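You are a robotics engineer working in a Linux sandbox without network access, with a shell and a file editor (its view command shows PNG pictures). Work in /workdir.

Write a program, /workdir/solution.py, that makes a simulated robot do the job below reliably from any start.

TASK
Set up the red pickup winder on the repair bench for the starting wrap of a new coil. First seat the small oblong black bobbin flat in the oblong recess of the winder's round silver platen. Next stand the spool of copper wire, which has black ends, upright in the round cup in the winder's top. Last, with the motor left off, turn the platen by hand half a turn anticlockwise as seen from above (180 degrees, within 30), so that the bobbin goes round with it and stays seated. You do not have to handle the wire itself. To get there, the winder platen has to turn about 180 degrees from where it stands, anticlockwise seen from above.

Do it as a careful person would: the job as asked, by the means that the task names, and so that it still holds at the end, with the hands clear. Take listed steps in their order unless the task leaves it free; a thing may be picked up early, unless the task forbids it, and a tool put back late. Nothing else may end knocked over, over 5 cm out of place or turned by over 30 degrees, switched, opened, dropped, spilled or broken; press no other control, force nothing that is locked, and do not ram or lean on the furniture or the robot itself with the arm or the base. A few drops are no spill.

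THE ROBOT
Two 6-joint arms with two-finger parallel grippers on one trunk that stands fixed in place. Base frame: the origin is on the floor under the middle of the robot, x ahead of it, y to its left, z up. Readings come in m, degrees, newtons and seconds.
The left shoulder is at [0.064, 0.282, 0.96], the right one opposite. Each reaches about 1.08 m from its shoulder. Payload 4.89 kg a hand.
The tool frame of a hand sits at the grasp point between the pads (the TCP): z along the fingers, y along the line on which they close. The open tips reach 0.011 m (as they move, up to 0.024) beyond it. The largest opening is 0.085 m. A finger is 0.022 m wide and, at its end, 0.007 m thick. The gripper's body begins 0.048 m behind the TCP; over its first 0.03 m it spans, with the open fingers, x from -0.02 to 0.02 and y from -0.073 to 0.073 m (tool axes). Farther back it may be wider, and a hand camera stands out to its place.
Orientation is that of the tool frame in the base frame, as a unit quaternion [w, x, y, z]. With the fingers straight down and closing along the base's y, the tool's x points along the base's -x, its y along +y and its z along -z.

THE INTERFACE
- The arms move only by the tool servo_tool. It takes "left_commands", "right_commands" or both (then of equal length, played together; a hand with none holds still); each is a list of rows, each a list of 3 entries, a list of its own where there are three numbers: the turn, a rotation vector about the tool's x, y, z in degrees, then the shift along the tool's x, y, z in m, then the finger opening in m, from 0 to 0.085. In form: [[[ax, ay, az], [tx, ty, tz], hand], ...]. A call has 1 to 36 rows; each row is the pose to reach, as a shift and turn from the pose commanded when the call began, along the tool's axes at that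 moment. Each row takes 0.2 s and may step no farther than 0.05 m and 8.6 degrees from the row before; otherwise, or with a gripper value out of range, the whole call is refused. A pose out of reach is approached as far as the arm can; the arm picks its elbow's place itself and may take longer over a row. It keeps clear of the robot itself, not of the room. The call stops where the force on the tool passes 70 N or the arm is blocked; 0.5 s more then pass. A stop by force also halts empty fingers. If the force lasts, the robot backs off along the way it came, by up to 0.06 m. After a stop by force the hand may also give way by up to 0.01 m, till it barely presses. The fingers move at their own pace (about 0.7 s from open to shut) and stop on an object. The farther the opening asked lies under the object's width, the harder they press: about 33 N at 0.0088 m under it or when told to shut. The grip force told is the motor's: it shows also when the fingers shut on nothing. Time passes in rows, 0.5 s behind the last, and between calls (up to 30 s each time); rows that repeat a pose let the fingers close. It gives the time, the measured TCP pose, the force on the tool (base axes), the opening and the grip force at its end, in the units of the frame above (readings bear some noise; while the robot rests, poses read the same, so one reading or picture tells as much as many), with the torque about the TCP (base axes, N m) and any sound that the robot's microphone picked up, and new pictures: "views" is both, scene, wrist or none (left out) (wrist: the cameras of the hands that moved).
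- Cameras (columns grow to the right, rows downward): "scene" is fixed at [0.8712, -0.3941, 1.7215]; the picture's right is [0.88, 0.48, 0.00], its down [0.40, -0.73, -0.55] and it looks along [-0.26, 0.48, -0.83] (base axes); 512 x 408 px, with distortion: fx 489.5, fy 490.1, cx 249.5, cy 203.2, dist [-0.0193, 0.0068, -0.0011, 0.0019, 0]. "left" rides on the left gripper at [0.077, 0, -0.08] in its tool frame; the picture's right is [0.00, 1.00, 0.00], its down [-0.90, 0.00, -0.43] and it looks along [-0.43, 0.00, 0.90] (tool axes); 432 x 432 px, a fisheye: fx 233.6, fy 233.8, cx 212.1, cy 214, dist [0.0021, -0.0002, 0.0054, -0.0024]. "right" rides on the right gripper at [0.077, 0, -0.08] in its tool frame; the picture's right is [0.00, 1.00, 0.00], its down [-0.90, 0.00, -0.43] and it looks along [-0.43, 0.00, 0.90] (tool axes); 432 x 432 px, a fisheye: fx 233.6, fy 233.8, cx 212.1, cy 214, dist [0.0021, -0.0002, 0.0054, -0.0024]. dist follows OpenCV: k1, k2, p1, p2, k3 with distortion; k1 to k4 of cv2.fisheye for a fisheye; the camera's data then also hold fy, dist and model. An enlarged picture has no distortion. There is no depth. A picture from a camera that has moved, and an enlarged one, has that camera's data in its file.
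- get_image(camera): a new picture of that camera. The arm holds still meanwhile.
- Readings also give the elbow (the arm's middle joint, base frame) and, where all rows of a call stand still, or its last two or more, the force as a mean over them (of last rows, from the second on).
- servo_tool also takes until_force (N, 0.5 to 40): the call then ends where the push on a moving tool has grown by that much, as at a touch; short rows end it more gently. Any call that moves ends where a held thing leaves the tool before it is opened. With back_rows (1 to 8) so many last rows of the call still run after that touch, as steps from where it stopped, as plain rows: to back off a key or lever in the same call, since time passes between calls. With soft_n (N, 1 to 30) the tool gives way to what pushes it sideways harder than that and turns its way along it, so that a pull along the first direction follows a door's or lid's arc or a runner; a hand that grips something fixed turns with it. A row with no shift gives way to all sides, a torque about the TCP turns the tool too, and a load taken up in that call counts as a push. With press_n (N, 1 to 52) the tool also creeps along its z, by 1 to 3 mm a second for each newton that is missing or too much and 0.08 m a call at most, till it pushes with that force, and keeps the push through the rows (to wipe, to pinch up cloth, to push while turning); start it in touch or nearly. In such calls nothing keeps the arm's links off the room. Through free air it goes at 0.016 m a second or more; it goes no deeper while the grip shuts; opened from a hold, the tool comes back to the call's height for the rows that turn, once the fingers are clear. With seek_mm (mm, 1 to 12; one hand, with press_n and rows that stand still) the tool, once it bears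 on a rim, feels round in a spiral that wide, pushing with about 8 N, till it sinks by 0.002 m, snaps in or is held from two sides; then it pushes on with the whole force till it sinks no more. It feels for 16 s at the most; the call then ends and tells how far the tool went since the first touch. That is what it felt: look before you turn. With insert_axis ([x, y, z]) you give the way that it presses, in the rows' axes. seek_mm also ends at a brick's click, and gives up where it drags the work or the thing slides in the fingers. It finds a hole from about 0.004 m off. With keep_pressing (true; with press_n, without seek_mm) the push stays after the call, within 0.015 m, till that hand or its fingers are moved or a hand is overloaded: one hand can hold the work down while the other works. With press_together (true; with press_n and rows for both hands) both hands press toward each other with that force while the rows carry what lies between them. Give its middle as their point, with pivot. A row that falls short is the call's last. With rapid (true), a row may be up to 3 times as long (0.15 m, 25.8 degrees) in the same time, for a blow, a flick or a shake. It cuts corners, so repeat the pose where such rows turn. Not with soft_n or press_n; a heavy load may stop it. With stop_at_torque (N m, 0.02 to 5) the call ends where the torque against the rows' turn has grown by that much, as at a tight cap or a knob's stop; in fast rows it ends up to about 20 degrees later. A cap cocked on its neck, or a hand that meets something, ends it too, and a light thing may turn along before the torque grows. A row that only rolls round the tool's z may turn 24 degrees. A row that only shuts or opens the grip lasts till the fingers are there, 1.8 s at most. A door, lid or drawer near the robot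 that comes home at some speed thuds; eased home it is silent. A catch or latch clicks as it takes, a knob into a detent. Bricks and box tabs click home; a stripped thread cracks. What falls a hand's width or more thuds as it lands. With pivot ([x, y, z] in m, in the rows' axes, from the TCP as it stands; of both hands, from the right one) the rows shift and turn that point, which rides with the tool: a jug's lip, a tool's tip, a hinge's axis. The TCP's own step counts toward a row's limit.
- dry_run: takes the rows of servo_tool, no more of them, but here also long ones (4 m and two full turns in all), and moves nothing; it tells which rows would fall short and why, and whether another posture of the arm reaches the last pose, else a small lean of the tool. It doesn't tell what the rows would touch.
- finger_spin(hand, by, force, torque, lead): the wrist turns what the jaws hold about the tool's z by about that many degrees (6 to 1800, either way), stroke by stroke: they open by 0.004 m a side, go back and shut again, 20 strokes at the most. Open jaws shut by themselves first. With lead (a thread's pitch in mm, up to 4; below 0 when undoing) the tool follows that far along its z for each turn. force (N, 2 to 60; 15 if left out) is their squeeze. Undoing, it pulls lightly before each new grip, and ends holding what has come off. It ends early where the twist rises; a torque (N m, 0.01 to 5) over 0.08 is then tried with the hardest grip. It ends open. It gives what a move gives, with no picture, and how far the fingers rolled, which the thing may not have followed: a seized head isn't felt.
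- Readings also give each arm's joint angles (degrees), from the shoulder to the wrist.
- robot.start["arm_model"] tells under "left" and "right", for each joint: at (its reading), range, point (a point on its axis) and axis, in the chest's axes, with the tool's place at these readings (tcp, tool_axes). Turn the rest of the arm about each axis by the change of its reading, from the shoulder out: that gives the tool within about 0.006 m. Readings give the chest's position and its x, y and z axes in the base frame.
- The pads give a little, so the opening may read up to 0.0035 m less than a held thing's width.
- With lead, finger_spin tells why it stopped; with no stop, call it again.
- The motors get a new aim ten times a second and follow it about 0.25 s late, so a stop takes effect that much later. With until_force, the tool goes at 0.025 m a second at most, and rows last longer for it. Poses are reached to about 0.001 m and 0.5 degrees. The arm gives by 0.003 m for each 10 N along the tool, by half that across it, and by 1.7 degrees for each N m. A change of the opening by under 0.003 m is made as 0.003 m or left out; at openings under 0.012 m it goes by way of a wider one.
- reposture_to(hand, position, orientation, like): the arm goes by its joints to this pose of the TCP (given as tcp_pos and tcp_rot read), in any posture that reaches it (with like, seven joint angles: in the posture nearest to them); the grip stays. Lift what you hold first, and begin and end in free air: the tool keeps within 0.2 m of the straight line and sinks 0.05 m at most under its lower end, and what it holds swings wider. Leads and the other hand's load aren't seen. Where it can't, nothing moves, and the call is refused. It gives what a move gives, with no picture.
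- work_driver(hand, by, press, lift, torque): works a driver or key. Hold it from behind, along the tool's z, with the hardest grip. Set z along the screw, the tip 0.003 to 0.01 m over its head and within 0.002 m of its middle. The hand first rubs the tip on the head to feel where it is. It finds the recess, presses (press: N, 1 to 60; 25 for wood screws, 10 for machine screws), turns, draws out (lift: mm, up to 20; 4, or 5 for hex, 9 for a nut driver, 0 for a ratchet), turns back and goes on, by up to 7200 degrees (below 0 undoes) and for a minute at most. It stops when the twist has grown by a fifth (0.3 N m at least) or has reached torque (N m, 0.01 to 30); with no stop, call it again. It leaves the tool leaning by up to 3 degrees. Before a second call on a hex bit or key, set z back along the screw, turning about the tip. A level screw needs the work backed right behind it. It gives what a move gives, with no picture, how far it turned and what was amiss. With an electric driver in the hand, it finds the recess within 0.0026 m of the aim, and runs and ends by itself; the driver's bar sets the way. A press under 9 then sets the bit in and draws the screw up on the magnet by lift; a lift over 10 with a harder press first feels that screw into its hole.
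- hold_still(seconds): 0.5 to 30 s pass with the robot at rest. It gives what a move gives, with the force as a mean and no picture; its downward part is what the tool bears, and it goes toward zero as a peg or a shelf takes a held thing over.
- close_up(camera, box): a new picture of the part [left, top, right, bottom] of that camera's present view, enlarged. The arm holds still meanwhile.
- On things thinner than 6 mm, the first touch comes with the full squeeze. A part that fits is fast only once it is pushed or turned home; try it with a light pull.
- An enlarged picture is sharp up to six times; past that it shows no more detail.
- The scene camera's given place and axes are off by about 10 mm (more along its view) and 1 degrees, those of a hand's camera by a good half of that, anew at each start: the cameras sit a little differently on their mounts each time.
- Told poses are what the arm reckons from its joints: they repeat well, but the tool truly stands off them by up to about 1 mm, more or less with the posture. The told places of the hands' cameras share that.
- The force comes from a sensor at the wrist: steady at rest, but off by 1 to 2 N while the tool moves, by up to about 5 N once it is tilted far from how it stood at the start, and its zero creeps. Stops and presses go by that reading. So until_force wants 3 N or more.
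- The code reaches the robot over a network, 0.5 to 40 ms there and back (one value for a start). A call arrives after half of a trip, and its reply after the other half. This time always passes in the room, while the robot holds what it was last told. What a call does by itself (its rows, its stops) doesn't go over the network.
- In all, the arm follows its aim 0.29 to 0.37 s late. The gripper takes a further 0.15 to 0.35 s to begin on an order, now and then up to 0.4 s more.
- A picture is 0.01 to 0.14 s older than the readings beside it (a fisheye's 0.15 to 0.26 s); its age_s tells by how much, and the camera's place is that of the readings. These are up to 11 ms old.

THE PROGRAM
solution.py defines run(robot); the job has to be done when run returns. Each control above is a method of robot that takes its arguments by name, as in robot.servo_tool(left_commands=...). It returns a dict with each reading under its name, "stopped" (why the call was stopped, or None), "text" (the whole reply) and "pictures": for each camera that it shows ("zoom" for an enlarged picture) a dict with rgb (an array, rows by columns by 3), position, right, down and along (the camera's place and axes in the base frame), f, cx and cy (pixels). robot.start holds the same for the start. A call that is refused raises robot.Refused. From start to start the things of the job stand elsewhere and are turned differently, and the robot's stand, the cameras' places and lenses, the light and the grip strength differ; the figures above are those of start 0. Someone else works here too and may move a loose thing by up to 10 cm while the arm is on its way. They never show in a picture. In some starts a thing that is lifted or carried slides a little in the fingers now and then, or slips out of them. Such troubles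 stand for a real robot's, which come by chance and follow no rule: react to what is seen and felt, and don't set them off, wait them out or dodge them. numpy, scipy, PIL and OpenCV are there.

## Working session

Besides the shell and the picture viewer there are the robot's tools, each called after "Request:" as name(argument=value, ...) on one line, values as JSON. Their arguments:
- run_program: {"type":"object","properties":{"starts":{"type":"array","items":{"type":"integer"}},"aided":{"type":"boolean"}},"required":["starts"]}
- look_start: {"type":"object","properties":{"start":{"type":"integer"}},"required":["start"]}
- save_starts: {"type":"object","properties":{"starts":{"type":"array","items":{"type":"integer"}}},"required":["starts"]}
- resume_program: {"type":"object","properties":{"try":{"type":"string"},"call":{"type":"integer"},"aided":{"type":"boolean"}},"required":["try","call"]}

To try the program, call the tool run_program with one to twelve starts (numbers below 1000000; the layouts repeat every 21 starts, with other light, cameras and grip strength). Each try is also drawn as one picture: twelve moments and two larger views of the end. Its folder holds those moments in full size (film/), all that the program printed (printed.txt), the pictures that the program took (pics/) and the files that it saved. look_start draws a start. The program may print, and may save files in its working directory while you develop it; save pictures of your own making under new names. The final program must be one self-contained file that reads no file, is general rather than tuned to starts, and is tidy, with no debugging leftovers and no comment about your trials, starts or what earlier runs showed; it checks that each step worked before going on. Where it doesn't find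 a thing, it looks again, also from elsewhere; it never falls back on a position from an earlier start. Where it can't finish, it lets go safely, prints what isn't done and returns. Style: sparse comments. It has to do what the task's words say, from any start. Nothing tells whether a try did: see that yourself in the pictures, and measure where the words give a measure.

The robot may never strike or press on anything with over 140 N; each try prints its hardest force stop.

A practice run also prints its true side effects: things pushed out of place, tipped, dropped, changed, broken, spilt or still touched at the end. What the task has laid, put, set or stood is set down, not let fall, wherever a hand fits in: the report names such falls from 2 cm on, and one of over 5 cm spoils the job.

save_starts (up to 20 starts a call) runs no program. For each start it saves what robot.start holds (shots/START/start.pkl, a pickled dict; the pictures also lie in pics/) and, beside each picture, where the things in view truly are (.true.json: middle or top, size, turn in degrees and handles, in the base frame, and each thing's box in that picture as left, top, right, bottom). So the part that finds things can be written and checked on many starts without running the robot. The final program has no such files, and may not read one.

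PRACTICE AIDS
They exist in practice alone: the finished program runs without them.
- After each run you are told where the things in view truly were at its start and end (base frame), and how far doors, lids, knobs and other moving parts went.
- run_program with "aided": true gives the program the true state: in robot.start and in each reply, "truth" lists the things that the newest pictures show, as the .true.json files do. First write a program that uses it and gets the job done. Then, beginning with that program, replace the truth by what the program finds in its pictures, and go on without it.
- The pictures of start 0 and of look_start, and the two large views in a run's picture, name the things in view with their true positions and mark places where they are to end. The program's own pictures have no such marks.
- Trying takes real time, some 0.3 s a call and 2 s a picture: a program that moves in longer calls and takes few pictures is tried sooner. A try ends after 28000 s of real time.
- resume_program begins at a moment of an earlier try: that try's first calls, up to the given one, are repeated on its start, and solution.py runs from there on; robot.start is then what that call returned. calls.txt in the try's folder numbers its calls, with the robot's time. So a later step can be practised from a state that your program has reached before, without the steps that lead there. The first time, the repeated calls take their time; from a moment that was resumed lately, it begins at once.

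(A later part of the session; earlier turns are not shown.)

Request:
resume_program(try="024_start2012", call=84)

```text
start 2012: the program ran to its end; ended at 412 s after 108 calls; force stops 0; side effects: none; picture: runs/026_start2012/film.png
truly, at the start (base frame, m): pickup bobbin middle [0.384, 0.253, 0.829], turned -138.0 degrees; winder platen recess top [0.9, 0.075, 0.893], turned -90.0 degrees; copper wire spool middle [0.578, -0.152, 0.847], turned -142.0 degrees; winder spool cup top [0.925, -0.075, 0.865], turned -90.0 degrees; winder platen middle [0.9, 0.075, 0.89], turned to -0.0 degrees (shut 0.0, open 360.0); cable tester test button middle [0.658, 0.282, 0.868], slid to -0.0 (shut 0.0, open 0.002); green patch cable middle [0.562, 0.289, 0.823]; yellow patch cable second jack middle [0.54, 0.16, 0.827], turned -1.0 degrees; rechargeable aa cell middle [0.671, 0.207, 0.848], turned -90.0 degrees; yellow patch cable first jack middle [0.585, 0.16, 0.827], turned -1.0 degrees; green patch cable second jack middle [0.54, 0.41, 0.827], turned -179.0 degrees; rechargeable aa cell middle [0.671, 0.171, 0.848], turned -90.0 degrees; cable tester middle [0.68, 0.32, 0.842], turned -90.0 degrees; green patch cable first jack middle [0.585, 0.41, 0.827], turned -1.0 degrees; alkaline aa cell middle [0.671, 0.135, 0.848], turned -90.0 degrees; el eighty-four valve middle [0.719, 0.178, 0.86], turned -90.0 degrees
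truly, at the end (base frame, m): pickup bobbin middle [0.9, 0.073, 0.902], turned 88.0 degrees; winder platen recess top [0.9, 0.075, 0.893], turned 88.0 degrees; copper wire spool middle [0.924, -0.074, 0.892], turned 163.0 degrees; winder spool cup top [0.925, -0.075, 0.865], turned -90.0 degrees; winder platen middle [0.9, 0.075, 0.89], turned to 177.8 degrees (shut 0.0, open 360.0); cable tester test button middle [0.658, 0.282, 0.868], slid to -0.0 (shut 0.0, open 0.002); yellow patch cable second jack middle [0.54, 0.16, 0.827], turned -1.0 degrees; rechargeable aa cell middle [0.671, 0.207, 0.848], turned -90.0 degrees; rechargeable aa cell middle [0.671, 0.171, 0.848], turned -90.0 degrees; yellow patch cable first jack middle [0.585, 0.16, 0.827], turned -1.0 degrees; alkaline aa cell middle [0.671, 0.135, 0.848], turned -90.0 degrees; green patch cable middle [0.562, 0.289, 0.823]; six v six valve middle [0.719, 0.149, 0.865], turned -90.0 degrees; nine volt battery middle [0.671, 0.099, 0.846], turned -90.0 degrees; el eighty-four valve middle [0.719, 0.178, 0.86], turned -90.0 degrees; twelve ax seven valve middle [0.719, 0.207, 0.85], turned -90.0 degrees
truly, parts that move: winder platen turns from 0 (shut) to 360 (open) degrees: -0 at the start, -0.1 to 177.8 on the way, 177.8 at the end; cable tester test button slides from 0 (shut) to 2 (open) mm: -0 at the start, -0 to -0 on the way, -0 at the end; pickup winder reset button slides from 0 (shut) to 2 (open) mm: -0 at the start, -0 to -0 on the way, -0 at the end; pickup winder speed knob turns from 0 (shut) to 270 (open) degrees: 0 at the start, 0 to 0 on the way, 0 at the end; pickup winder run switch turns from -7 (shut) to 7 (open) degrees: -7 at the start, -7 to -7 on the way, -7 at the end; valve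 tester test button slides from 0 (shut) to 2 (open) mm: -0 at the start, -0 to -0 on the way, -0 at the end; valve tester needle turns from 0 (shut) to 84 (open) degrees: 0 at the start, 0 to 0 on the way, 0 at the end; component tester test button slides from 0 (shut) to 2 (open) mm: -0 at the start, -0 to -0 on the way, -0 at the end
With the bobbin: the bobbin is not where it was seen.
The platen has turned by 178 degrees.
Done.
```

```bash
cd /workdir && rm -rf src_v4 && cp -r src src_v4 && cp solution.py good_026.py && cmp main.py solution.py
```

```text
(no output)
```

Request:
run_program(starts=[3003,3004,3005,3006,3007,3008,3009,3010,3011,3012,3013])

```text
start 3003: the program ran to its end; ended at 205 s after 96 calls; force stops 0; side effects: none; picture: runs/027_start3003/film.png
truly, at the start (base frame, m): pickup bobbin middle [0.41, -0.037, 0.829], turned -11.0 degrees; winder platen recess top [0.9, 0.125, 0.893], turned -90.0 degrees; copper wire spool middle [0.587, -0.089, 0.847], turned -65.0 degrees; winder spool cup top [0.925, -0.025, 0.865], turned -90.0 degrees; winder platen middle [0.9, 0.125, 0.89], turned to -0.0 degrees (shut 0.0, open 360.0); cable tester test button middle [0.658, 0.332, 0.868], slid to -0.0 (shut 0.0, open 0.002); yellow patch cable second jack middle [0.54, 0.21, 0.827], turned -1.0 degrees; green patch cable middle [0.562, 0.339, 0.823]; yellow patch cable first jack middle [0.585, 0.21, 0.827], turned -1.0 degrees; rechargeable aa cell middle [0.671, 0.257, 0.848], turned -90.0 degrees; rechargeable aa cell middle [0.671, 0.221, 0.848], turned -90.0 degrees; alkaline aa cell middle [0.671, 0.185, 0.848], turned -90.0 degrees; nine volt battery middle [0.671, 0.149, 0.846], turned -90.0 degrees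; six v six valve middle [0.719, 0.199, 0.865], turned -90.0 degrees; el eighty-four valve middle [0.719, 0.228, 0.86], turned -90.0 degrees; cable tester middle [0.68, 0.37, 0.842], turned -90.0 degrees
truly, at the end (base frame, m): pickup bobbin middle [0.9, 0.125, 0.902], turned -91.0 degrees; winder platen recess top [0.9, 0.125, 0.893], turned 89.0 degrees; copper wire spool middle [0.925, -0.026, 0.892], turned -53.0 degrees; winder platen middle [0.9, 0.125, 0.89], turned to 179.4 degrees (shut 0.0, open 360.0); yellow patch cable second jack middle [0.54, 0.21, 0.827], turned -1.0 degrees; yellow patch cable first jack middle [0.585, 0.21, 0.827], turned -1.0 degrees; alkaline aa cell middle [0.671, 0.185, 0.848], turned -90.0 degrees; rechargeable aa cell middle [0.671, 0.221, 0.848], turned -90.0 degrees; rechargeable aa cell middle [0.671, 0.257, 0.848], turned -90.0 degrees; nine volt battery middle [0.671, 0.149, 0.846], turned -90.0 degrees; cable tester test button middle [0.658, 0.332, 0.868], slid to -0.0 (shut 0.0, open 0.002); six v six valve middle [0.719, 0.199, 0.865], turned -90.0 degrees; nine volt battery middle [0.671, 0.113, 0.846], turned -90.0 degrees; el eighty-four valve middle [0.719, 0.228, 0.86], turned -90.0 degrees; yellow patch cable middle [0.562, 0.088, 0.823]; green patch cable middle [0.562, 0.339, 0.823]
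truly, parts that move: winder platen turns from 0 (shut) to 360 (open) degrees: -0 at the start, -0 to 179.5 on the way, 179.4 at the end; cable tester test button slides from 0 (shut) to 2 (open) mm: -0 at the start, -0 to -0 on the way, -0 at the end; pickup winder reset button slides from 0 (shut) to 2 (open) mm: -0 at the start, -0 to -0 on the way, -0 at the end; pickup winder speed knob turns from 0 (shut) to 270 (open) degrees: 0 at the start, 0 to 0 on the way, 0 at the end; pickup winder run switch turns from -7 (shut) to 7 (open) degrees: -7 at the start, -7 to -7 on the way, -7 at the end; valve tester test button slides from 0 (shut) to 2 (open) mm: -0 at the start, -0 to -0 on the way, -0 at the end; valve tester needle turns from 0 (shut) to 84 (open) degrees: 0 at the start, 0 to 0 on the way, 0 at the end; repair bench right drawer slides from 0 (shut) to 352 (open) mm: 0 at the start, 0 to 0 on the way, 0 at the end
The platen has turned by 179 degrees.
Done.

start 3004: the program ran to its end; ended at 203 s after 94 calls; force stops 0; side effects: none; picture: runs/027_start3004/film.png
truly, at the start (base frame, m): pickup bobbin middle [0.495, 0.109, 0.829], turned -105.0 degrees; winder platen recess top [0.95, 0.075, 0.893], turned -90.0 degrees; copper wire spool middle [0.711, -0.103, 0.847], turned -108.0 degrees; winder spool cup top [0.975, -0.075, 0.865], turned -90.0 degrees; winder platen middle [0.95, 0.075, 0.89], turned to -0.0 degrees (shut 0.0, open 360.0); cable tester test button middle [0.708, 0.282, 0.868], slid to -0.0 (shut 0.0, open 0.002); green patch cable middle [0.612, 0.289, 0.823]; yellow patch cable second jack middle [0.59, 0.16, 0.827], turned -1.0 degrees; green patch cable second jack middle [0.59,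 0.41, 0.827], turned -179.0 degrees; yellow patch cable first jack middle [0.635, 0.16, 0.827], turned -1.0 degrees; rechargeable aa cell middle [0.721, 0.207, 0.848], turned -90.0 degrees; green patch cable first jack middle [0.635, 0.41, 0.827], turned -1.0 degrees; rechargeable aa cell middle [0.721, 0.171, 0.848], turned -90.0 degrees; cable tester middle [0.73, 0.32, 0.842], turned -90.0 degrees; alkaline aa cell middle [0.721, 0.135, 0.848], turned -90.0 degrees; component tester test button middle [0.672, 0.46, 0.851], slid to -0.0 (shut 0.0, open 0.002)
truly, at the end (base frame, m): pickup bobbin middle [0.95, 0.075, 0.902], turned 90.0 degrees; winder platen recess top [0.95, 0.075, 0.893], turned 89.0 degrees; copper wire spool middle [0.975, -0.076, 0.892], turned -107.0 degrees; winder spool cup top [0.975, -0.075, 0.865], turned -90.0 degrees; winder platen middle [0.95, 0.075, 0.89], turned to 179.0 degrees (shut 0.0, open 360.0); yellow patch cable second jack middle [0.59, 0.16, 0.827], turned -1.0 degrees; cable tester test button middle [0.708, 0.282, 0.868], slid to -0.0 (shut 0.0, open 0.002); yellow patch cable first jack middle [0.635, 0.16, 0.827], turned -1.0 degrees; green patch cable middle [0.612, 0.289, 0.823]; rechargeable aa cell middle [0.721, 0.207, 0.848], turned -90.0 degrees; rechargeable aa cell middle [0.721, 0.171, 0.848], turned -90.0 degrees; alkaline aa cell middle [0.721, 0.135, 0.848], turned -90.0 degrees; nine volt battery middle [0.721, 0.099, 0.846], turned -90.0 degrees; six v six valve middle [0.769, 0.149, 0.865], turned -90.0 degrees; el eighty-four valve middle [0.769, 0.178, 0.86], turned -90.0 degrees; yellow patch cable middle [0.612, 0.038, 0.823]
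truly, parts that move: winder platen turns from 0 (shut) to 360 (open) degrees: -0 at the start, -0 to 179.2 on the way, 179 at the end; cable tester test button slides from 0 (shut) to 2 (open) mm: -0 at the start, -0 to -0 on the way, -0 at the end; component tester test button slides from 0 (shut) to 2 (open) mm: -0 at the start, -0 to -0 on the way, -0 at the end; pickup winder reset button slides from 0 (shut) to 2 (open) mm: -0 at the start, -0 to -0 on the way, -0 at the end; pickup winder speed knob turns from 0 (shut) to 270 (open) degrees: 0 at the start, 0 to 0 on the way, 0 at the end; valve tester test button slides from 0 (shut) to 2 (open) mm: -0 at the start, -0 to -0 on the way, -0 at the end; pickup winder run switch turns from -7 (shut) to 7 (open) degrees: -7 at the start, -7 to -7 on the way, -7 at the end; valve tester needle turns from 0 (shut) to 84 (open) degrees: 0 at the start, 0 to 0 on the way, 0 at the end
The platen has turned by 179 degrees.
Done.

start 3005: the program ran to its end; ended at 211 s after 96 calls; force stops 0; side effects: none; picture: runs/027_start3005/film.png
truly, at the start (base frame, m): pickup bobbin middle [0.433, 0.155, 0.829], turned -172.0 degrees; winder platen recess top [0.9, 0.025, 0.893], turned -90.0 degrees; copper wire spool middle [0.288, -0.194, 0.847], turned 98.0 degrees; winder spool cup top [0.925, -0.125, 0.865], turned -90.0 degrees; winder platen middle [0.9, 0.025, 0.89], turned to -0.0 degrees (shut 0.0, open 360.0); cable tester test button middle [0.658, 0.232, 0.868], slid to -0.0 (shut 0.0, open 0.002); rechargeable aa cell middle [0.671, 0.157, 0.848], turned -90.0 degrees; yellow patch cable second jack middle [0.54, 0.11, 0.827], turned -1.0 degrees; rechargeable aa cell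 middle [0.671, 0.121, 0.848], turned -90.0 degrees; yellow patch cable first jack middle [0.585, 0.11, 0.827], turned -1.0 degrees; green patch cable middle [0.562, 0.239, 0.823]; alkaline aa cell middle [0.671, 0.085, 0.848], turned -90.0 degrees; six v six valve middle [0.719, 0.099, 0.865], turned -90.0 degrees; el eighty-four valve middle [0.719, 0.128, 0.86], turned -90.0 degrees; nine volt battery middle [0.671, 0.049, 0.846], turned -90.0 degrees; cable tester middle [0.68, 0.27, 0.842], turned -90.0 degrees
truly, at the end (base frame, m): pickup bobbin middle [0.9, 0.024, 0.902], turned 88.0 degrees; winder platen recess top [0.9, 0.025, 0.893], turned 89.0 degrees; copper wire spool middle [0.926, -0.126, 0.892], turned 128.0 degrees; winder spool cup top [0.925, -0.125, 0.865], turned -90.0 degrees; winder platen middle [0.9, 0.025, 0.89], turned to 179.3 degrees (shut 0.0, open 360.0); cable tester test button middle [0.658, 0.232, 0.868], slid to -0.0 (shut 0.0, open 0.002); green patch cable middle [0.562, 0.239, 0.823]; rechargeable aa cell middle [0.671, 0.157, 0.848], turned -90.0 degrees; rechargeable aa cell middle [0.671, 0.121, 0.848], turned -90.0 degrees; yellow patch cable second jack middle [0.54, 0.11, 0.827], turned -1.0 degrees; yellow patch cable first jack middle [0.585, 0.11, 0.827], turned -1.0 degrees; cable tester middle [0.68, 0.27, 0.842], turned -90.0 degrees; alkaline aa cell middle [0.671, 0.085, 0.848], turned -90.0 degrees; el eighty-four valve middle [0.719, 0.128, 0.86], turned -90.0 degrees; twelve ax seven valve middle [0.719, 0.157, 0.85], turned -90.0 degrees; six v six valve middle [0.719, 0.099, 0.865], turned -90.0 degrees
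truly, parts that move: winder platen turns from 0 (shut) to 360 (open) degrees: -0 at the start, -0 to 179.3 on the way, 179.3 at the end; cable tester test button slides from 0 (shut) to 2 (open) mm: -0 at the start, -0 to -0 on the way, -0 at the end; pickup winder reset button slides from 0 (shut) to 2 (open) mm: -0 at the start, -0 to -0 on the way, -0 at the end; pickup winder speed knob turns from 0 (shut) to 270 (open) degrees: 0 at the start, 0 to 0 on the way, 0 at the end; pickup winder run switch turns from -7 (shut) to 7 (open) degrees: -7 at the start, -7 to -7 on the way, -7 at the end; valve tester test button slides from 0 (shut) to 2 (open) mm: -0 at the start, -0 to -0 on the way, -0 at the end; valve tester needle turns from 0 (shut) to 84 (open) degrees: 0 at the start, 0 to 0 on the way, 0 at the end; component tester test button slides from 0 (shut) to 2 (open) mm: -0 at the start, -0 to -0 on the way, -0 at the end
The platen has turned by 179 degrees.
Done.

start 3006: the program ran to its end; ended at 202 s after 94 calls; force stops 0; side effects: none; picture: runs/027_start3006/film.png
truly, at the start (base frame, m): pickup bobbin middle [0.328, -0.094, 0.829], turned 45.0 degrees; winder platen recess top [0.85, 0.075, 0.893], turned -90.0 degrees; copper wire spool middle [0.617, -0.073, 0.847], turned -59.0 degrees; winder spool cup top [0.875, -0.075, 0.865], turned -90.0 degrees; winder platen middle [0.85, 0.075, 0.89], turned to -0.0 degrees (shut 0.0, open 360.0); rechargeable aa cell middle [0.621, 0.171, 0.848], turned -90.0 degrees; alkaline aa cell middle [0.621, 0.135, 0.848], turned -90.0 degrees; cable tester test button middle [0.608, 0.282, 0.868], slid to -0.0 (shut 0.0, open 0.002); rechargeable aa cell middle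 [0.621, 0.207, 0.848], turned -90.0 degrees; six v six valve middle [0.669, 0.149, 0.865], turned -90.0 degrees; yellow patch cable first jack middle [0.535, 0.16, 0.827], turned -1.0 degrees; nine volt battery middle [0.621, 0.099, 0.846], turned -90.0 degrees; el eighty-four valve middle [0.669, 0.178, 0.86], turned -90.0 degrees; yellow patch cable second jack middle [0.49, 0.16, 0.827], turned -1.0 degrees; nine volt battery middle [0.621, 0.063, 0.846], turned -90.0 degrees; twelve ax seven valve middle [0.669, 0.207, 0.85], turned -90.0 degrees
truly, at the end (base frame, m): pickup bobbin middle [0.849, 0.075, 0.902], turned -93.0 degrees; winder platen recess top [0.85, 0.075, 0.893], turned 87.0 degrees; copper wire spool middle [0.877, -0.076, 0.892], turned -44.0 degrees; winder spool cup top [0.875, -0.075, 0.865], turned -90.0 degrees; winder platen middle [0.85, 0.075, 0.89], turned to 176.9 degrees (shut 0.0, open 360.0); cable tester test button middle [0.608, 0.282, 0.868], slid to -0.0 (shut 0.0, open 0.002); rechargeable aa cell middle [0.621, 0.207, 0.848], turned -90.0 degrees; rechargeable aa cell middle [0.621, 0.171, 0.848], turned -90.0 degrees; alkaline aa cell middle [0.621, 0.135, 0.848], turned -90.0 degrees; six v six valve middle [0.669, 0.149, 0.865], turned -90.0 degrees; el eighty-four valve middle [0.669, 0.178, 0.86], turned -90.0 degrees; yellow patch cable first jack middle [0.535, 0.16, 0.827], turned -1.0 degrees; twelve ax seven valve middle [0.669, 0.207, 0.85], turned -90.0 degrees; nine volt battery middle [0.621, 0.099, 0.846], turned -90.0 degrees; yellow patch cable second jack middle [0.49, 0.16, 0.827], turned -1.0 degrees; green patch cable middle [0.512, 0.289, 0.823]
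truly, parts that move: winder platen turns from 0 (shut) to 360 (open) degrees: -0 at the start, -0.2 to 177.4 on the way, 176.9 at the end; cable tester test button slides from 0 (shut) to 2 (open) mm: -0 at the start, -0 to -0 on the way, -0 at the end; pickup winder reset button slides from 0 (shut) to 2 (open) mm: -0 at the start, -0 to -0 on the way, -0 at the end; pickup winder speed knob turns from 0 (shut) to 270 (open) degrees: 0 at the start, 0 to 0 on the way, 0 at the end; valve tester test button slides from 0 (shut) to 2 (open) mm: -0 at the start, -0 to -0 on the way, -0 at the end; pickup winder run switch turns from -7 (shut) to 7 (open) degrees: -7 at the start, -7 to -7 on the way, -7 at the end; valve tester needle turns from 0 (shut) to 84 (open) degrees: 0 at the start, 0 to 0 on the way, 0 at the end
The platen has turned by 176 degrees.
Done.

start 3007: the program ran to its end; ended at 211 s after 96 calls; force stops 0; side effects: none; picture: runs/027_start3007/film.png
truly, at the start (base frame, m): pickup bobbin middle [0.349, 0.094, 0.829], turned 115.0 degrees; winder platen recess top [0.9, 0.075, 0.893], turned -90.0 degrees; copper wire spool middle [0.712, -0.046, 0.847], turned -4.0 degrees; winder spool cup top [0.925, -0.075, 0.865], turned -90.0 degrees; winder platen middle [0.9, 0.075, 0.89], turned to -0.0 degrees (shut 0.0, open 360.0); cable tester test button middle [0.658, 0.282, 0.868], slid to -0.0 (shut 0.0, open 0.002); green patch cable middle [0.562, 0.289, 0.823]; cable tester middle [0.68, 0.32, 0.842], turned -90.0 degrees; rechargeable aa cell middle [0.671, 0.207, 0.848], turned -90.0 degrees; component tester clamp lever middle [0.705, 0.435, 0.88], turned to 0.0 degrees (shut 0.0, open 70.0); rechargeable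 aa cell middle [0.671, 0.171, 0.848], turned -90.0 degrees; green patch cable first jack middle [0.585, 0.41, 0.827], turned -1.0 degrees; green patch cable second jack middle [0.54, 0.41, 0.827], turned -179.0 degrees; component tester test button middle [0.622, 0.46, 0.851], slid to -0.0 (shut 0.0, open 0.002); twelve ax seven valve middle [0.719, 0.207, 0.85], turned -90.0 degrees; el eighty-four valve middle [0.719, 0.178, 0.86], turned -90.0 degrees
truly, at the end (base frame, m): pickup bobbin middle [0.9, 0.074, 0.902], turned 89.0 degrees; winder platen recess top [0.9, 0.075, 0.893], turned 90.0 degrees; copper wire spool middle [0.925, -0.076, 0.892], turned -4.0 degrees; winder platen middle [0.9, 0.075, 0.89], turned to 179.6 degrees (shut 0.0, open 360.0); cable tester test button middle [0.658, 0.282, 0.868], slid to -0.0 (shut 0.0, open 0.002); rechargeable aa cell middle [0.671, 0.207, 0.848], turned -90.0 degrees; yellow patch cable second jack middle [0.54, 0.16, 0.827], turned -1.0 degrees; rechargeable aa cell middle [0.671, 0.171, 0.848], turned -90.0 degrees; yellow patch cable first jack middle [0.585, 0.16, 0.827], turned -1.0 degrees; alkaline aa cell middle [0.671, 0.135, 0.848], turned -90.0 degrees; green patch cable middle [0.562, 0.289, 0.823]; six v six valve middle [0.719, 0.149, 0.865], turned -90.0 degrees; el eighty-four valve middle [0.719, 0.178, 0.86], turned -90.0 degrees; nine volt battery middle [0.671, 0.099, 0.846], turned -90.0 degrees; twelve ax seven valve middle [0.719, 0.207, 0.85], turned -90.0 degrees; nine volt battery middle [0.671, 0.063, 0.846], turned -90.0 degrees
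truly, parts that move: winder platen turns from 0 (shut) to 360 (open) degrees: -0 at the start, -0.1 to 179.7 on the way, 179.6 at the end; cable tester test button slides from 0 (shut) to 2 (open) mm: -0 at the start, -0 to -0 on the way, -0 at the end; component tester clamp lever turns from 0 (shut) to 70 (open) degrees: 0 at the start, 0 to 0 on the way, 0 at the end; component tester test button slides from 0 (shut) to 2 (open) mm: -0 at the start, -0 to -0 on the way, -0 at the end; pickup winder reset button slides from 0 (shut) to 2 (open) mm: -0 at the start, -0 to -0 on the way, -0 at the end; pickup winder speed knob turns from 0 (shut) to 270 (open) degrees: 0 at the start, 0 to 0 on the way, 0 at the end; pickup winder run switch turns from -7 (shut) to 7 (open) degrees: -7 at the start, -7 to -7 on the way, -7 at the end; valve tester test button slides from 0 (shut) to 2 (open) mm: -0 at the start, -0 to -0 on the way, -0 at the end
The platen has turned by 180 degrees.
Done.

start 3008: the program ran to its end; ended at 204 s after 95 calls; force stops 0; side effects: none; picture: runs/027_start3008/film.png
truly, at the start (base frame, m): pickup bobbin middle [0.371, 0.27, 0.829], turned -162.0 degrees; winder platen recess top [0.9, 0.125, 0.893], turned -90.0 degrees; copper wire spool middle [0.448, -0.06, 0.847], turned -68.0 degrees; winder spool cup top [0.925, -0.025, 0.865], turned -90.0 degrees; winder platen middle [0.9, 0.125, 0.89], turned to -0.0 degrees (shut 0.0, open 360.0); cable tester test button middle [0.658, 0.332, 0.868], slid to -0.0 (shut 0.0, open 0.002); green patch cable middle [0.562, 0.339, 0.823]; yellow patch cable second jack middle [0.54, 0.21, 0.827], turned -1.0 degrees; rechargeable aa cell middle [0.671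, 0.257, 0.848], turned -90.0 degrees; yellow patch cable first jack middle [0.585, 0.21, 0.827], turned -1.0 degrees; rechargeable aa cell middle [0.671, 0.221, 0.848], turned -90.0 degrees; green patch cable second jack middle [0.54, 0.46, 0.827], turned -179.0 degrees; cable tester middle [0.68, 0.37, 0.842], turned -90.0 degrees; green patch cable first jack middle [0.585, 0.46, 0.827], turned -1.0 degrees; alkaline aa cell middle [0.671, 0.185, 0.848], turned -90.0 degrees; el eighty-four valve middle [0.719, 0.228, 0.86], turned -90.0 degrees
truly, at the end (base frame, m): pickup bobbin middle [0.9, 0.124, 0.902], turned 86.0 degrees; winder platen recess top [0.9, 0.125, 0.893], turned 85.0 degrees; copper wire spool middle [0.925, -0.025, 0.892], turned -53.0 degrees; winder spool cup top [0.925, -0.025, 0.865], turned -90.0 degrees; winder platen middle [0.9, 0.125, 0.89], turned to 174.6 degrees (shut 0.0, open 360.0); yellow patch cable second jack middle [0.54, 0.21, 0.827], turned -1.0 degrees; yellow patch cable first jack middle [0.585, 0.21, 0.827], turned -1.0 degrees; alkaline aa cell middle [0.671, 0.185, 0.848], turned -90.0 degrees; rechargeable aa cell middle [0.671, 0.221, 0.848], turned -90.0 degrees; nine volt battery middle [0.671, 0.149, 0.846], turned -90.0 degrees; rechargeable aa cell middle [0.671, 0.257, 0.848], turned -90.0 degrees; cable tester test button middle [0.658, 0.332, 0.868], slid to -0.0 (shut 0.0, open 0.002); six v six valve middle [0.719, 0.199, 0.865], turned -90.0 degrees; nine volt battery middle [0.671, 0.113, 0.846], turned -90.0 degrees; el eighty-four valve middle [0.719, 0.228, 0.86], turned -90.0 degrees; yellow patch cable middle [0.562, 0.088, 0.823]
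truly, parts that move: winder platen turns from 0 (shut) to 360 (open) degrees: -0 at the start, -0 to 174.6 on the way, 174.6 at the end; cable tester test button slides from 0 (shut) to 2 (open) mm: -0 at the start, -0 to -0 on the way, -0 at the end; pickup winder reset button slides from 0 (shut) to 2 (open) mm: -0 at the start, -0 to -0 on the way, -0 at the end; pickup winder speed knob turns from 0 (shut) to 270 (open) degrees: 0 at the start, 0 to 0 on the way, 0 at the end; pickup winder run switch turns from -7 (shut) to 7 (open) degrees: -7 at the start, -7 to -7 on the way, -7 at the end; valve tester test button slides from 0 (shut) to 2 (open) mm: -0 at the start, -0 to -0 on the way, -0 at the end; valve tester needle turns from 0 (shut) to 84 (open) degrees: 0 at the start, 0 to 0 on the way, 0 at the end; repair bench right drawer slides from 0 (shut) to 352 (open) mm: 0 at the start, 0 to 0 on the way, 0 at the end
solution.py:602: RuntimeWarning: divide by zero encountered in divide
  black = ramp(brightness(rgb) / np.percentile(brightness(rgb)[allowed(points)], 70), 0.8, 0.6)
solution.py:602: RuntimeWarning: invalid value encountered in divide
  black = ramp(brightness(rgb) / np.percentile(brightness(rgb)[allowed(points)], 70), 0.8, 0.6)
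The platen has turned by 175 degrees.
Done.

start 3009: the program ran to its end; ended at 200 s after 96 calls; force stops 0; side effects: none; picture: runs/027_start3009/film.png
truly, at the start (base frame, m): pickup bobbin middle [0.579, -0.061, 0.829], turned 108.0 degrees; winder platen recess top [0.85, 0.075, 0.893], turned -90.0 degrees; copper wire spool middle [0.504, -0.158, 0.847], turned -156.0 degrees; winder spool cup top [0.875, -0.075, 0.865], turned -90.0 degrees; winder platen middle [0.85, 0.075, 0.89], turned to -0.0 degrees (shut 0.0, open 360.0); cable tester test button middle [0.608, 0.282, 0.868], slid to -0.0 (shut 0.0, open 0.002); rechargeable aa cell middle [0.621, 0.171, 0.848], turned -90.0 degrees; rechargeable aa cell middle [0.621, 0.207, 0.848], turned -90.0 degrees; alkaline aa cell middle [0.621, 0.135, 0.848], turned -90.0 degrees; six v six valve middle [0.669, 0.149, 0.865], turned -90.0 degrees; el eighty-four valve middle [0.669, 0.178, 0.86], turned -90.0 degrees; nine volt battery middle [0.621, 0.099, 0.846], turned -90.0 degrees; yellow patch cable first jack middle [0.535, 0.16, 0.827], turned -1.0 degrees; yellow patch cable second jack middle [0.49, 0.16, 0.827], turned -1.0 degrees; twelve ax seven valve middle [0.669, 0.207, 0.85], turned -90.0 degrees; nine volt battery middle [0.621, 0.063, 0.846], turned -90.0 degrees
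truly, at the end (base frame, m): pickup bobbin middle [0.849, 0.074, 0.902], turned -98.0 degrees; winder platen recess top [0.85, 0.075, 0.893], turned 82.0 degrees; copper wire spool middle [0.876, -0.077, 0.892], turned -142.0 degrees; winder spool cup top [0.875, -0.075, 0.865], turned -90.0 degrees; winder platen middle [0.85, 0.075, 0.89], turned to 172.0 degrees (shut 0.0, open 360.0); cable tester test button middle [0.608, 0.282, 0.868], slid to -0.0 (shut 0.0, open 0.002); rechargeable aa cell middle [0.621, 0.207, 0.848], turned -90.0 degrees; rechargeable aa cell middle [0.621, 0.171, 0.848], turned -90.0 degrees; alkaline aa cell middle [0.621, 0.135, 0.848], turned -90.0 degrees; six v six valve middle [0.669, 0.149, 0.865], turned -90.0 degrees; el eighty-four valve middle [0.669, 0.178, 0.86], turned -90.0 degrees; yellow patch cable first jack middle [0.535, 0.16, 0.827], turned -1.0 degrees; nine volt battery middle [0.621, 0.099, 0.846], turned -90.0 degrees; twelve ax seven valve middle [0.669, 0.207, 0.85], turned -90.0 degrees; yellow patch cable second jack middle [0.49, 0.16, 0.827], turned -1.0 degrees; green patch cable middle [0.512, 0.289, 0.823]
truly, parts that move: winder platen turns from 0 (shut) to 360 (open) degrees: -0 at the start, -0.1 to 172.2 on the way, 172 at the end; cable tester test button slides from 0 (shut) to 2 (open) mm: -0 at the start, -0 to -0 on the way, -0 at the end; pickup winder reset button slides from 0 (shut) to 2 (open) mm: -0 at the start, -0 to -0 on the way, -0 at the end; pickup winder speed knob turns from 0 (shut) to 270 (open) degrees: 0 at the start, 0 to 0 on the way, 0 at the end; pickup winder run switch turns from -7 (shut) to 7 (open) degrees: -7 at the start, -7 to -7 on the way, -7 at the end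; valve tester test button slides from 0 (shut) to 2 (open) mm: -0 at the start, -0 to -0 on the way, -0 at the end; valve tester needle turns from 0 (shut) to 84 (open) degrees: 0 at the start, 0 to 0 on the way, 0 at the end
The platen has turned by 172 degrees.
Done.

start 3010: the program ran to its end; ended at 208 s after 95 calls; force stops 0; side effects: none; picture: runs/027_start3010/film.png
truly, at the start (base frame, m): pickup bobbin middle [0.384, 0.186, 0.829], turned -91.0 degrees; winder platen recess top [0.9, 0.075, 0.893], turned -90.0 degrees; copper wire spool middle [0.41, 0.006, 0.847], turned -153.0 degrees; winder spool cup top [0.925, -0.075, 0.865], turned -90.0 degrees; winder platen middle [0.9, 0.075, 0.89], turned to -0.0 degrees (shut 0.0, open 360.0); cable tester test button middle [0.658, 0.282, 0.868], slid to -0.0 (shut 0.0, open 0.002); yellow patch cable second jack middle [0.54, 0.16, 0.827], turned -1.0 degrees; green patch cable middle [0.562, 0.289, 0.823]; yellow patch cable first jack middle [0.585, 0.16, 0.827], turned -1.0 degrees; rechargeable aa cell middle [0.671, 0.207, 0.848], turned -90.0 degrees; rechargeable aa cell middle [0.671, 0.171, 0.848], turned -90.0 degrees; alkaline aa cell middle [0.671, 0.135, 0.848], turned -90.0 degrees; cable tester middle [0.68, 0.32, 0.842], turned -90.0 degrees; green patch cable second jack middle [0.54, 0.41, 0.827], turned -179.0 degrees; el eighty-four valve middle [0.719, 0.178, 0.86], turned -90.0 degrees; six v six valve middle [0.719, 0.149, 0.865], turned -90.0 degrees
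truly, at the end (base frame, m): pickup bobbin middle [0.9, 0.075, 0.902], turned 90.0 degrees; winder platen recess top [0.9, 0.075, 0.893], turned 89.0 degrees; copper wire spool middle [0.926, -0.076, 0.892], turned -139.0 degrees; winder spool cup top [0.925, -0.075, 0.865], turned -90.0 degrees; winder platen middle [0.9, 0.075, 0.89], turned to 178.8 degrees (shut 0.0, open 360.0); cable tester test button middle [0.658, 0.282, 0.868], slid to -0.0 (shut 0.0, open 0.002); yellow patch cable second jack middle [0.54, 0.16, 0.827], turned -1.0 degrees; rechargeable aa cell middle [0.671, 0.207, 0.848], turned -90.0 degrees; rechargeable aa cell middle [0.671, 0.171, 0.848], turned -90.0 degrees; yellow patch cable first jack middle [0.585, 0.16, 0.827], turned -1.0 degrees; alkaline aa cell middle [0.671, 0.135, 0.848], turned -90.0 degrees; green patch cable middle [0.562, 0.289, 0.823]; six v six valve middle [0.719, 0.149, 0.865], turned -90.0 degrees; el eighty-four valve middle [0.719, 0.178, 0.86], turned -90.0 degrees; nine volt battery middle [0.671, 0.099, 0.846], turned -90.0 degrees; twelve ax seven valve middle [0.719, 0.207, 0.85], turned -90.0 degrees
truly, parts that move: winder platen turns from 0 (shut) to 360 (open) degrees: -0 at the start, -0.1 to 179.1 on the way, 178.8 at the end; cable tester test button slides from 0 (shut) to 2 (open) mm: -0 at the start, -0 to -0 on the way, -0 at the end; pickup winder reset button slides from 0 (shut) to 2 (open) mm: -0 at the start, -0 to -0 on the way, -0 at the end; pickup winder speed knob turns from 0 (shut) to 270 (open) degrees: 0 at the start, 0 to 0 on the way, 0 at the end; pickup winder run switch turns from -7 (shut) to 7 (open) degrees: -7 at the start, -7 to -7 on the way, -7 at the end;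 valve tester test button slides from 0 (shut) to 2 (open) mm: -0 at the start, -0 to -0 on the way, -0 at the end; valve tester needle turns from 0 (shut) to 84 (open) degrees: 0 at the start, 0 to 0 on the way, 0 at the end; repair bench right drawer slides from 0 (shut) to 352 (open) mm: 0 at the start, 0 to 0 on the way, 0 at the end
solution.py:602: RuntimeWarning: divide by zero encountered in divide
  black = ramp(brightness(rgb) / np.percentile(brightness(rgb)[allowed(points)], 70), 0.8, 0.6)
solution.py:602: RuntimeWarning: invalid value encountered in divide
  black = ramp(brightness(rgb) / np.percentile(brightness(rgb)[allowed(points)], 70), 0.8, 0.6)
The platen has turned by 179 degrees.
Done.

start 3011: the program ran to its end; ended at 228 s after 97 calls; force stops 0; side effects: none; picture: runs/027_start3011/film.png
truly, at the start (base frame, m): pickup bobbin middle [0.412, 0.146, 0.829], turned 108.0 degrees; winder platen recess top [0.9, 0.025, 0.893], turned -90.0 degrees; copper wire spool middle [0.351, -0.198, 0.847], turned -42.0 degrees; winder spool cup top [0.925, -0.125, 0.865], turned -90.0 degrees; winder platen middle [0.9, 0.025, 0.89], turned to -0.0 degrees (shut 0.0, open 360.0); cable tester test button middle [0.658, 0.232, 0.868], slid to -0.0 (shut 0.0, open 0.002); yellow patch cable second jack middle [0.54, 0.11, 0.827], turned -1.0 degrees; rechargeable aa cell middle [0.671, 0.157, 0.848], turned -90.0 degrees; rechargeable aa cell middle [0.671, 0.121, 0.848], turned -90.0 degrees; yellow patch cable first jack middle [0.585, 0.11, 0.827], turned -1.0 degrees; green patch cable middle [0.562, 0.239, 0.823]; alkaline aa cell middle [0.671, 0.085, 0.848], turned -90.0 degrees; six v six valve middle [0.719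, 0.099, 0.865], turned -90.0 degrees; el eighty-four valve middle [0.719, 0.128, 0.86], turned -90.0 degrees; nine volt battery middle [0.671, 0.049, 0.846], turned -90.0 degrees; cable tester middle [0.68, 0.27, 0.842], turned -90.0 degrees
truly, at the end (base frame, m): pickup bobbin middle [0.899, 0.026, 0.902], turned 91.0 degrees; winder platen recess top [0.9, 0.025, 0.893], turned 90.0 degrees; copper wire spool middle [0.926, -0.126, 0.892], turned -12.0 degrees; winder spool cup top [0.925, -0.125, 0.865], turned -90.0 degrees; winder platen middle [0.9, 0.025, 0.89], turned to 180.4 degrees (shut 0.0, open 360.0); cable tester test button middle [0.658, 0.232, 0.868], slid to -0.0 (shut 0.0, open 0.002); green patch cable middle [0.562, 0.239, 0.823]; rechargeable aa cell middle [0.671, 0.157, 0.848], turned -90.0 degrees; rechargeable aa cell middle [0.671, 0.121, 0.848], turned -90.0 degrees; yellow patch cable second jack middle [0.54, 0.11, 0.827], turned -1.0 degrees; yellow patch cable first jack middle [0.585, 0.11, 0.827], turned -1.0 degrees; cable tester middle [0.68, 0.27, 0.842], turned -90.0 degrees; alkaline aa cell middle [0.671, 0.085, 0.848], turned -90.0 degrees; el eighty-four valve middle [0.719, 0.128, 0.86], turned -90.0 degrees; twelve ax seven valve middle [0.719, 0.157, 0.85], turned -90.0 degrees; six v six valve middle [0.719, 0.099, 0.865], turned -90.0 degrees
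truly, parts that move: winder platen turns from 0 (shut) to 360 (open) degrees: -0 at the start, -0.8 to 180.5 on the way, 180.4 at the end; cable tester test button slides from 0 (shut) to 2 (open) mm: -0 at the start, -0 to -0 on the way, -0 at the end; pickup winder reset button slides from 0 (shut) to 2 (open) mm: -0 at the start, -0 to -0 on the way, -0 at the end; pickup winder speed knob turns from 0 (shut) to 270 (open) degrees: 0 at the start, 0 to 0 on the way, 0 at the end; pickup winder run switch turns from -7 (shut) to 7 (open) degrees: -7 at the start, -7 to -7 on the way, -7 at the end; valve tester test button slides from 0 (shut) to 2 (open) mm: -0 at the start, -0 to -0 on the way, -0 at the end; valve tester needle turns from 0 (shut) to 84 (open) degrees: 0 at the start, 0 to 0 on the way, 0 at the end
solution.py:602: RuntimeWarning: divide by zero encountered in divide
  black = ramp(brightness(rgb) / np.percentile(brightness(rgb)[allowed(points)], 70), 0.8, 0.6)
solution.py:602: RuntimeWarning: invalid value encountered in divide
  black = ramp(brightness(rgb) / np.percentile(brightness(rgb)[allowed(points)], 70), 0.8, 0.6)
The platen has turned by 180 degrees.
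Done.

start 3012: the program ran to its end; ended at 245 s after 110 calls; force stops 0; side effects: none; picture: runs/027_start3012/film.png
truly, at the start (base frame, m): pickup bobbin middle [0.321, -0.115, 0.829], turned -67.0 degrees; winder platen recess top [0.85, 0.025, 0.893], turned -90.0 degrees; copper wire spool middle [0.422, 0.051, 0.847], turned 43.0 degrees; winder spool cup top [0.875, -0.125, 0.865], turned -90.0 degrees; winder platen middle [0.85, 0.025, 0.89], turned to -0.0 degrees (shut 0.0, open 360.0); cable tester test button middle [0.608, 0.232, 0.868], slid to -0.0 (shut 0.0, open 0.002); rechargeable aa cell middle [0.621, 0.157, 0.848], turned -90.0 degrees; rechargeable aa cell middle [0.621, 0.121, 0.848], turned -90.0 degrees; green patch cable middle [0.512, 0.239, 0.823]; cable tester middle [0.63, 0.27, 0.842], turned -90.0 degrees; pickup winder run switch middle [0.765, -0.145, 0.885], turned to -7.0 degrees (shut -7.0, open 7.0); el eighty-four valve middle [0.669, 0.128, 0.86], turned -90.0 degrees; alkaline aa cell middle [0.621, 0.085, 0.848], turned -90.0 degrees; six v six valve middle [0.669, 0.099, 0.865], turned -90.0 degrees; yellow patch cable first jack middle [0.535, 0.11, 0.827], turned -1.0 degrees; twelve ax seven valve middle [0.669, 0.157, 0.85], turned -90.0 degrees
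truly, at the end (base frame, m): pickup bobbin middle [0.849, 0.025, 0.902], turned -89.0 degrees; winder platen recess top [0.85, 0.025, 0.893], turned 91.0 degrees; copper wire spool middle [0.875, -0.126, 0.892], turned 58.0 degrees; winder spool cup top [0.875, -0.125, 0.865], turned -90.0 degrees; winder platen middle [0.85, 0.025, 0.89], turned to 180.7 degrees (shut 0.0, open 360.0); cable tester test button middle [0.608, 0.232, 0.868], slid to -0.0 (shut 0.0, open 0.002); rechargeable aa cell middle [0.621, 0.157, 0.848], turned -90.0 degrees; rechargeable aa cell middle [0.621, 0.121, 0.848], turned -90.0 degrees; cable tester middle [0.63, 0.27, 0.842], turned -90.0 degrees; el eighty-four valve middle [0.669, 0.128, 0.86], turned -90.0 degrees; green patch cable middle [0.512, 0.239, 0.823]; twelve ax seven valve middle [0.669, 0.157, 0.85], turned -90.0 degrees; alkaline aa cell middle [0.621, 0.085, 0.848], turned -90.0 degrees; six v six valve middle [0.669, 0.099, 0.865], turned -90.0 degrees; yellow patch cable first jack middle [0.535, 0.11, 0.827], turned -1.0 degrees; yellow patch cable second jack middle [0.49, 0.11, 0.827], turned -1.0 degrees
truly, parts that move: winder platen turns from 0 (shut) to 360 (open) degrees: -0 at the start, -0.9 to 180.7 on the way, 180.7 at the end; cable tester test button slides from 0 (shut) to 2 (open) mm: -0 at the start, -0 to -0 on the way, -0 at the end; pickup winder run switch turns from -7 (shut) to 7 (open) degrees: -7 at the start, -7 to -7 on the way, -7 at the end; pickup winder reset button slides from 0 (shut) to 2 (open) mm: -0 at the start, -0 to -0 on the way, -0 at the end; pickup winder speed knob turns from 0 (shut) to 270 (open) degrees: 0 at the start, 0 to 0 on the way, 0 at the end; valve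 tester test button slides from 0 (shut) to 2 (open) mm: -0 at the start, -0 to -0 on the way, -0 at the end; valve tester needle turns from 0 (shut) to 84 (open) degrees: 0 at the start, 0 to 0 on the way, 0 at the end
With the bobbin: the bobbin is not in the fingers.
The platen has turned by 181 degrees.
Done.

start 3013: the program ran to its end; ended at 234 s after 103 calls; force stops 0; side effects: none; picture: runs/027_start3013/film.png
truly, at the start (base frame, m): pickup bobbin middle [0.393, 0.261, 0.829], turned 160.0 degrees; winder platen recess top [0.85, 0.075, 0.893], turned -90.0 degrees; copper wire spool middle [0.226, 0.039, 0.847], turned -166.0 degrees; winder spool cup top [0.875, -0.075, 0.865], turned -90.0 degrees; winder platen middle [0.85, 0.075, 0.89], turned to -0.0 degrees (shut 0.0, open 360.0); component tester clamp lever middle [0.655, 0.435, 0.88], turned to 0.0 degrees (shut 0.0, open 70.0); cable tester test button middle [0.608, 0.282, 0.868], slid to -0.0 (shut 0.0, open 0.002); component tester test button middle [0.572, 0.46, 0.851], slid to -0.0 (shut 0.0, open 0.002); green patch cable first jack middle [0.535, 0.41, 0.827], turned 0.0 degrees; green patch cable second jack middle [0.49, 0.41, 0.827], turned -179.0 degrees; cable tester middle [0.63, 0.32, 0.842], turned -90.0 degrees; green patch cable middle [0.512, 0.289, 0.823]; component tester middle [0.61, 0.46, 0.834], turned -90.0 degrees; rechargeable aa cell middle [0.621, 0.207, 0.848], turned -90.0 degrees; valve tester type knob middle [0.795, 0.36, 0.898], turned to 0.0 degrees (shut 0.0, open 270.0); battery tester test button middle [0.572, 0.585, 0.853], slid to -0.0 (shut 0.0, open 0.002)
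truly, at the end (base frame, m): pickup bobbin middle [0.85, 0.075, 0.902], turned 84.0 degrees; winder platen recess top [0.85, 0.075, 0.893], turned 83.0 degrees; copper wire spool middle [0.876, -0.077, 0.892], turned -52.0 degrees; winder spool cup top [0.875, -0.075, 0.865], turned -90.0 degrees; winder platen middle [0.85, 0.075, 0.89], turned to 173.4 degrees (shut 0.0, open 360.0); cable tester test button middle [0.608, 0.282, 0.868], slid to -0.0 (shut 0.0, open 0.002); rechargeable aa cell middle [0.621, 0.207, 0.848], turned -90.0 degrees; rechargeable aa cell middle [0.621, 0.171, 0.848], turned -90.0 degrees; alkaline aa cell middle [0.621, 0.135, 0.848], turned -90.0 degrees; six v six valve middle [0.669, 0.149, 0.865], turned -90.0 degrees; el eighty-four valve middle [0.669, 0.178, 0.86], turned -90.0 degrees; yellow patch cable first jack middle [0.535, 0.16, 0.827], turned -1.0 degrees; twelve ax seven valve middle [0.669, 0.207, 0.85], turned -90.0 degrees; nine volt battery middle [0.621, 0.099, 0.846], turned -90.0 degrees; yellow patch cable second jack middle [0.49, 0.16, 0.827], turned -1.0 degrees; green patch cable middle [0.512, 0.289, 0.823]
truly, parts that move: winder platen turns from 0 (shut) to 360 (open) degrees: -0 at the start, -0.3 to 173.6 on the way, 173.4 at the end; component tester clamp lever turns from 0 (shut) to 70 (open) degrees: 0 at the start, 0 to 0 on the way, 0 at the end; cable tester test button slides from 0 (shut) to 2 (open) mm: -0 at the start, -0 to -0 on the way, -0 at the end; component tester test button slides from 0 (shut) to 2 (open) mm: -0 at the start, -0 to -0 on the way, -0 at the end; valve tester type knob turns from 0 (shut) to 270 (open) degrees: 0 at the start, 0 to 0 on the way, 0 at the end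; battery tester test button slides from 0 (shut) to 2 (open) mm: -0 at the start, -0 to -0 on the way, -0 at the end; pickup winder reset button slides from 0 (shut) to 2 (open) mm: -0 at the start, -0 to -0 on the way, -0 at the end; pickup winder speed knob turns from 0 (shut) to 270 (open) degrees: 0 at the start, 0 to 0 on the way, 0 at the end
The platen has turned by 173 degrees.
Done.
```

```bash
cd /workdir && ls && grep -n "percentile(brightness" src/*.py && wc -l solution.py && cmp solution.py good_026.py && echo same
```

```text
__pycache__
cal0.py
dev.py
dl.py
drop.py
drop1.py
ex.py
gather.py
geo.py
good_022.py
good_026.py
kin.py
lg.sh
lib0.py
main.py
mk.sh
mont.py
mot0.py
ov.py
pics
pv.py
runs
sheet.py
shots
side.pkl
solution.py
src
src_v1
src_v2
src_v3
src_v4
ss.sh
start0
sub.py
t1.py
t10.py
t11.py
t12.py
t12_a.pkl
t12_b.pkl
t13.py
t14.py
t15.py
t16.py
t17.py
t18.py
t19.py
t2.py
t20.py
t21.py
t22.py
t23.py
t24.py
t25.py
t26.py
t27.py
t28.py
t29.py
t3.py
t30.py
t31.py
t31.txt
t32.py
t33.py
t34.py
t35.py
t36.py
t4.py
t5.pkl
t5.py
t6.py
t7.py
t8.py
t9.py
t_kin.py
t_mask.py
t_plan.py
t_plan2.py
t_see.py
tip.py
x3.npy
src/d_find.py:100:        black = ramp(brightness(rgb) / np.percentile(brightness(rgb)[allowed(points)], 70), 0.8, 0.6)
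1051 solution.py
same
```

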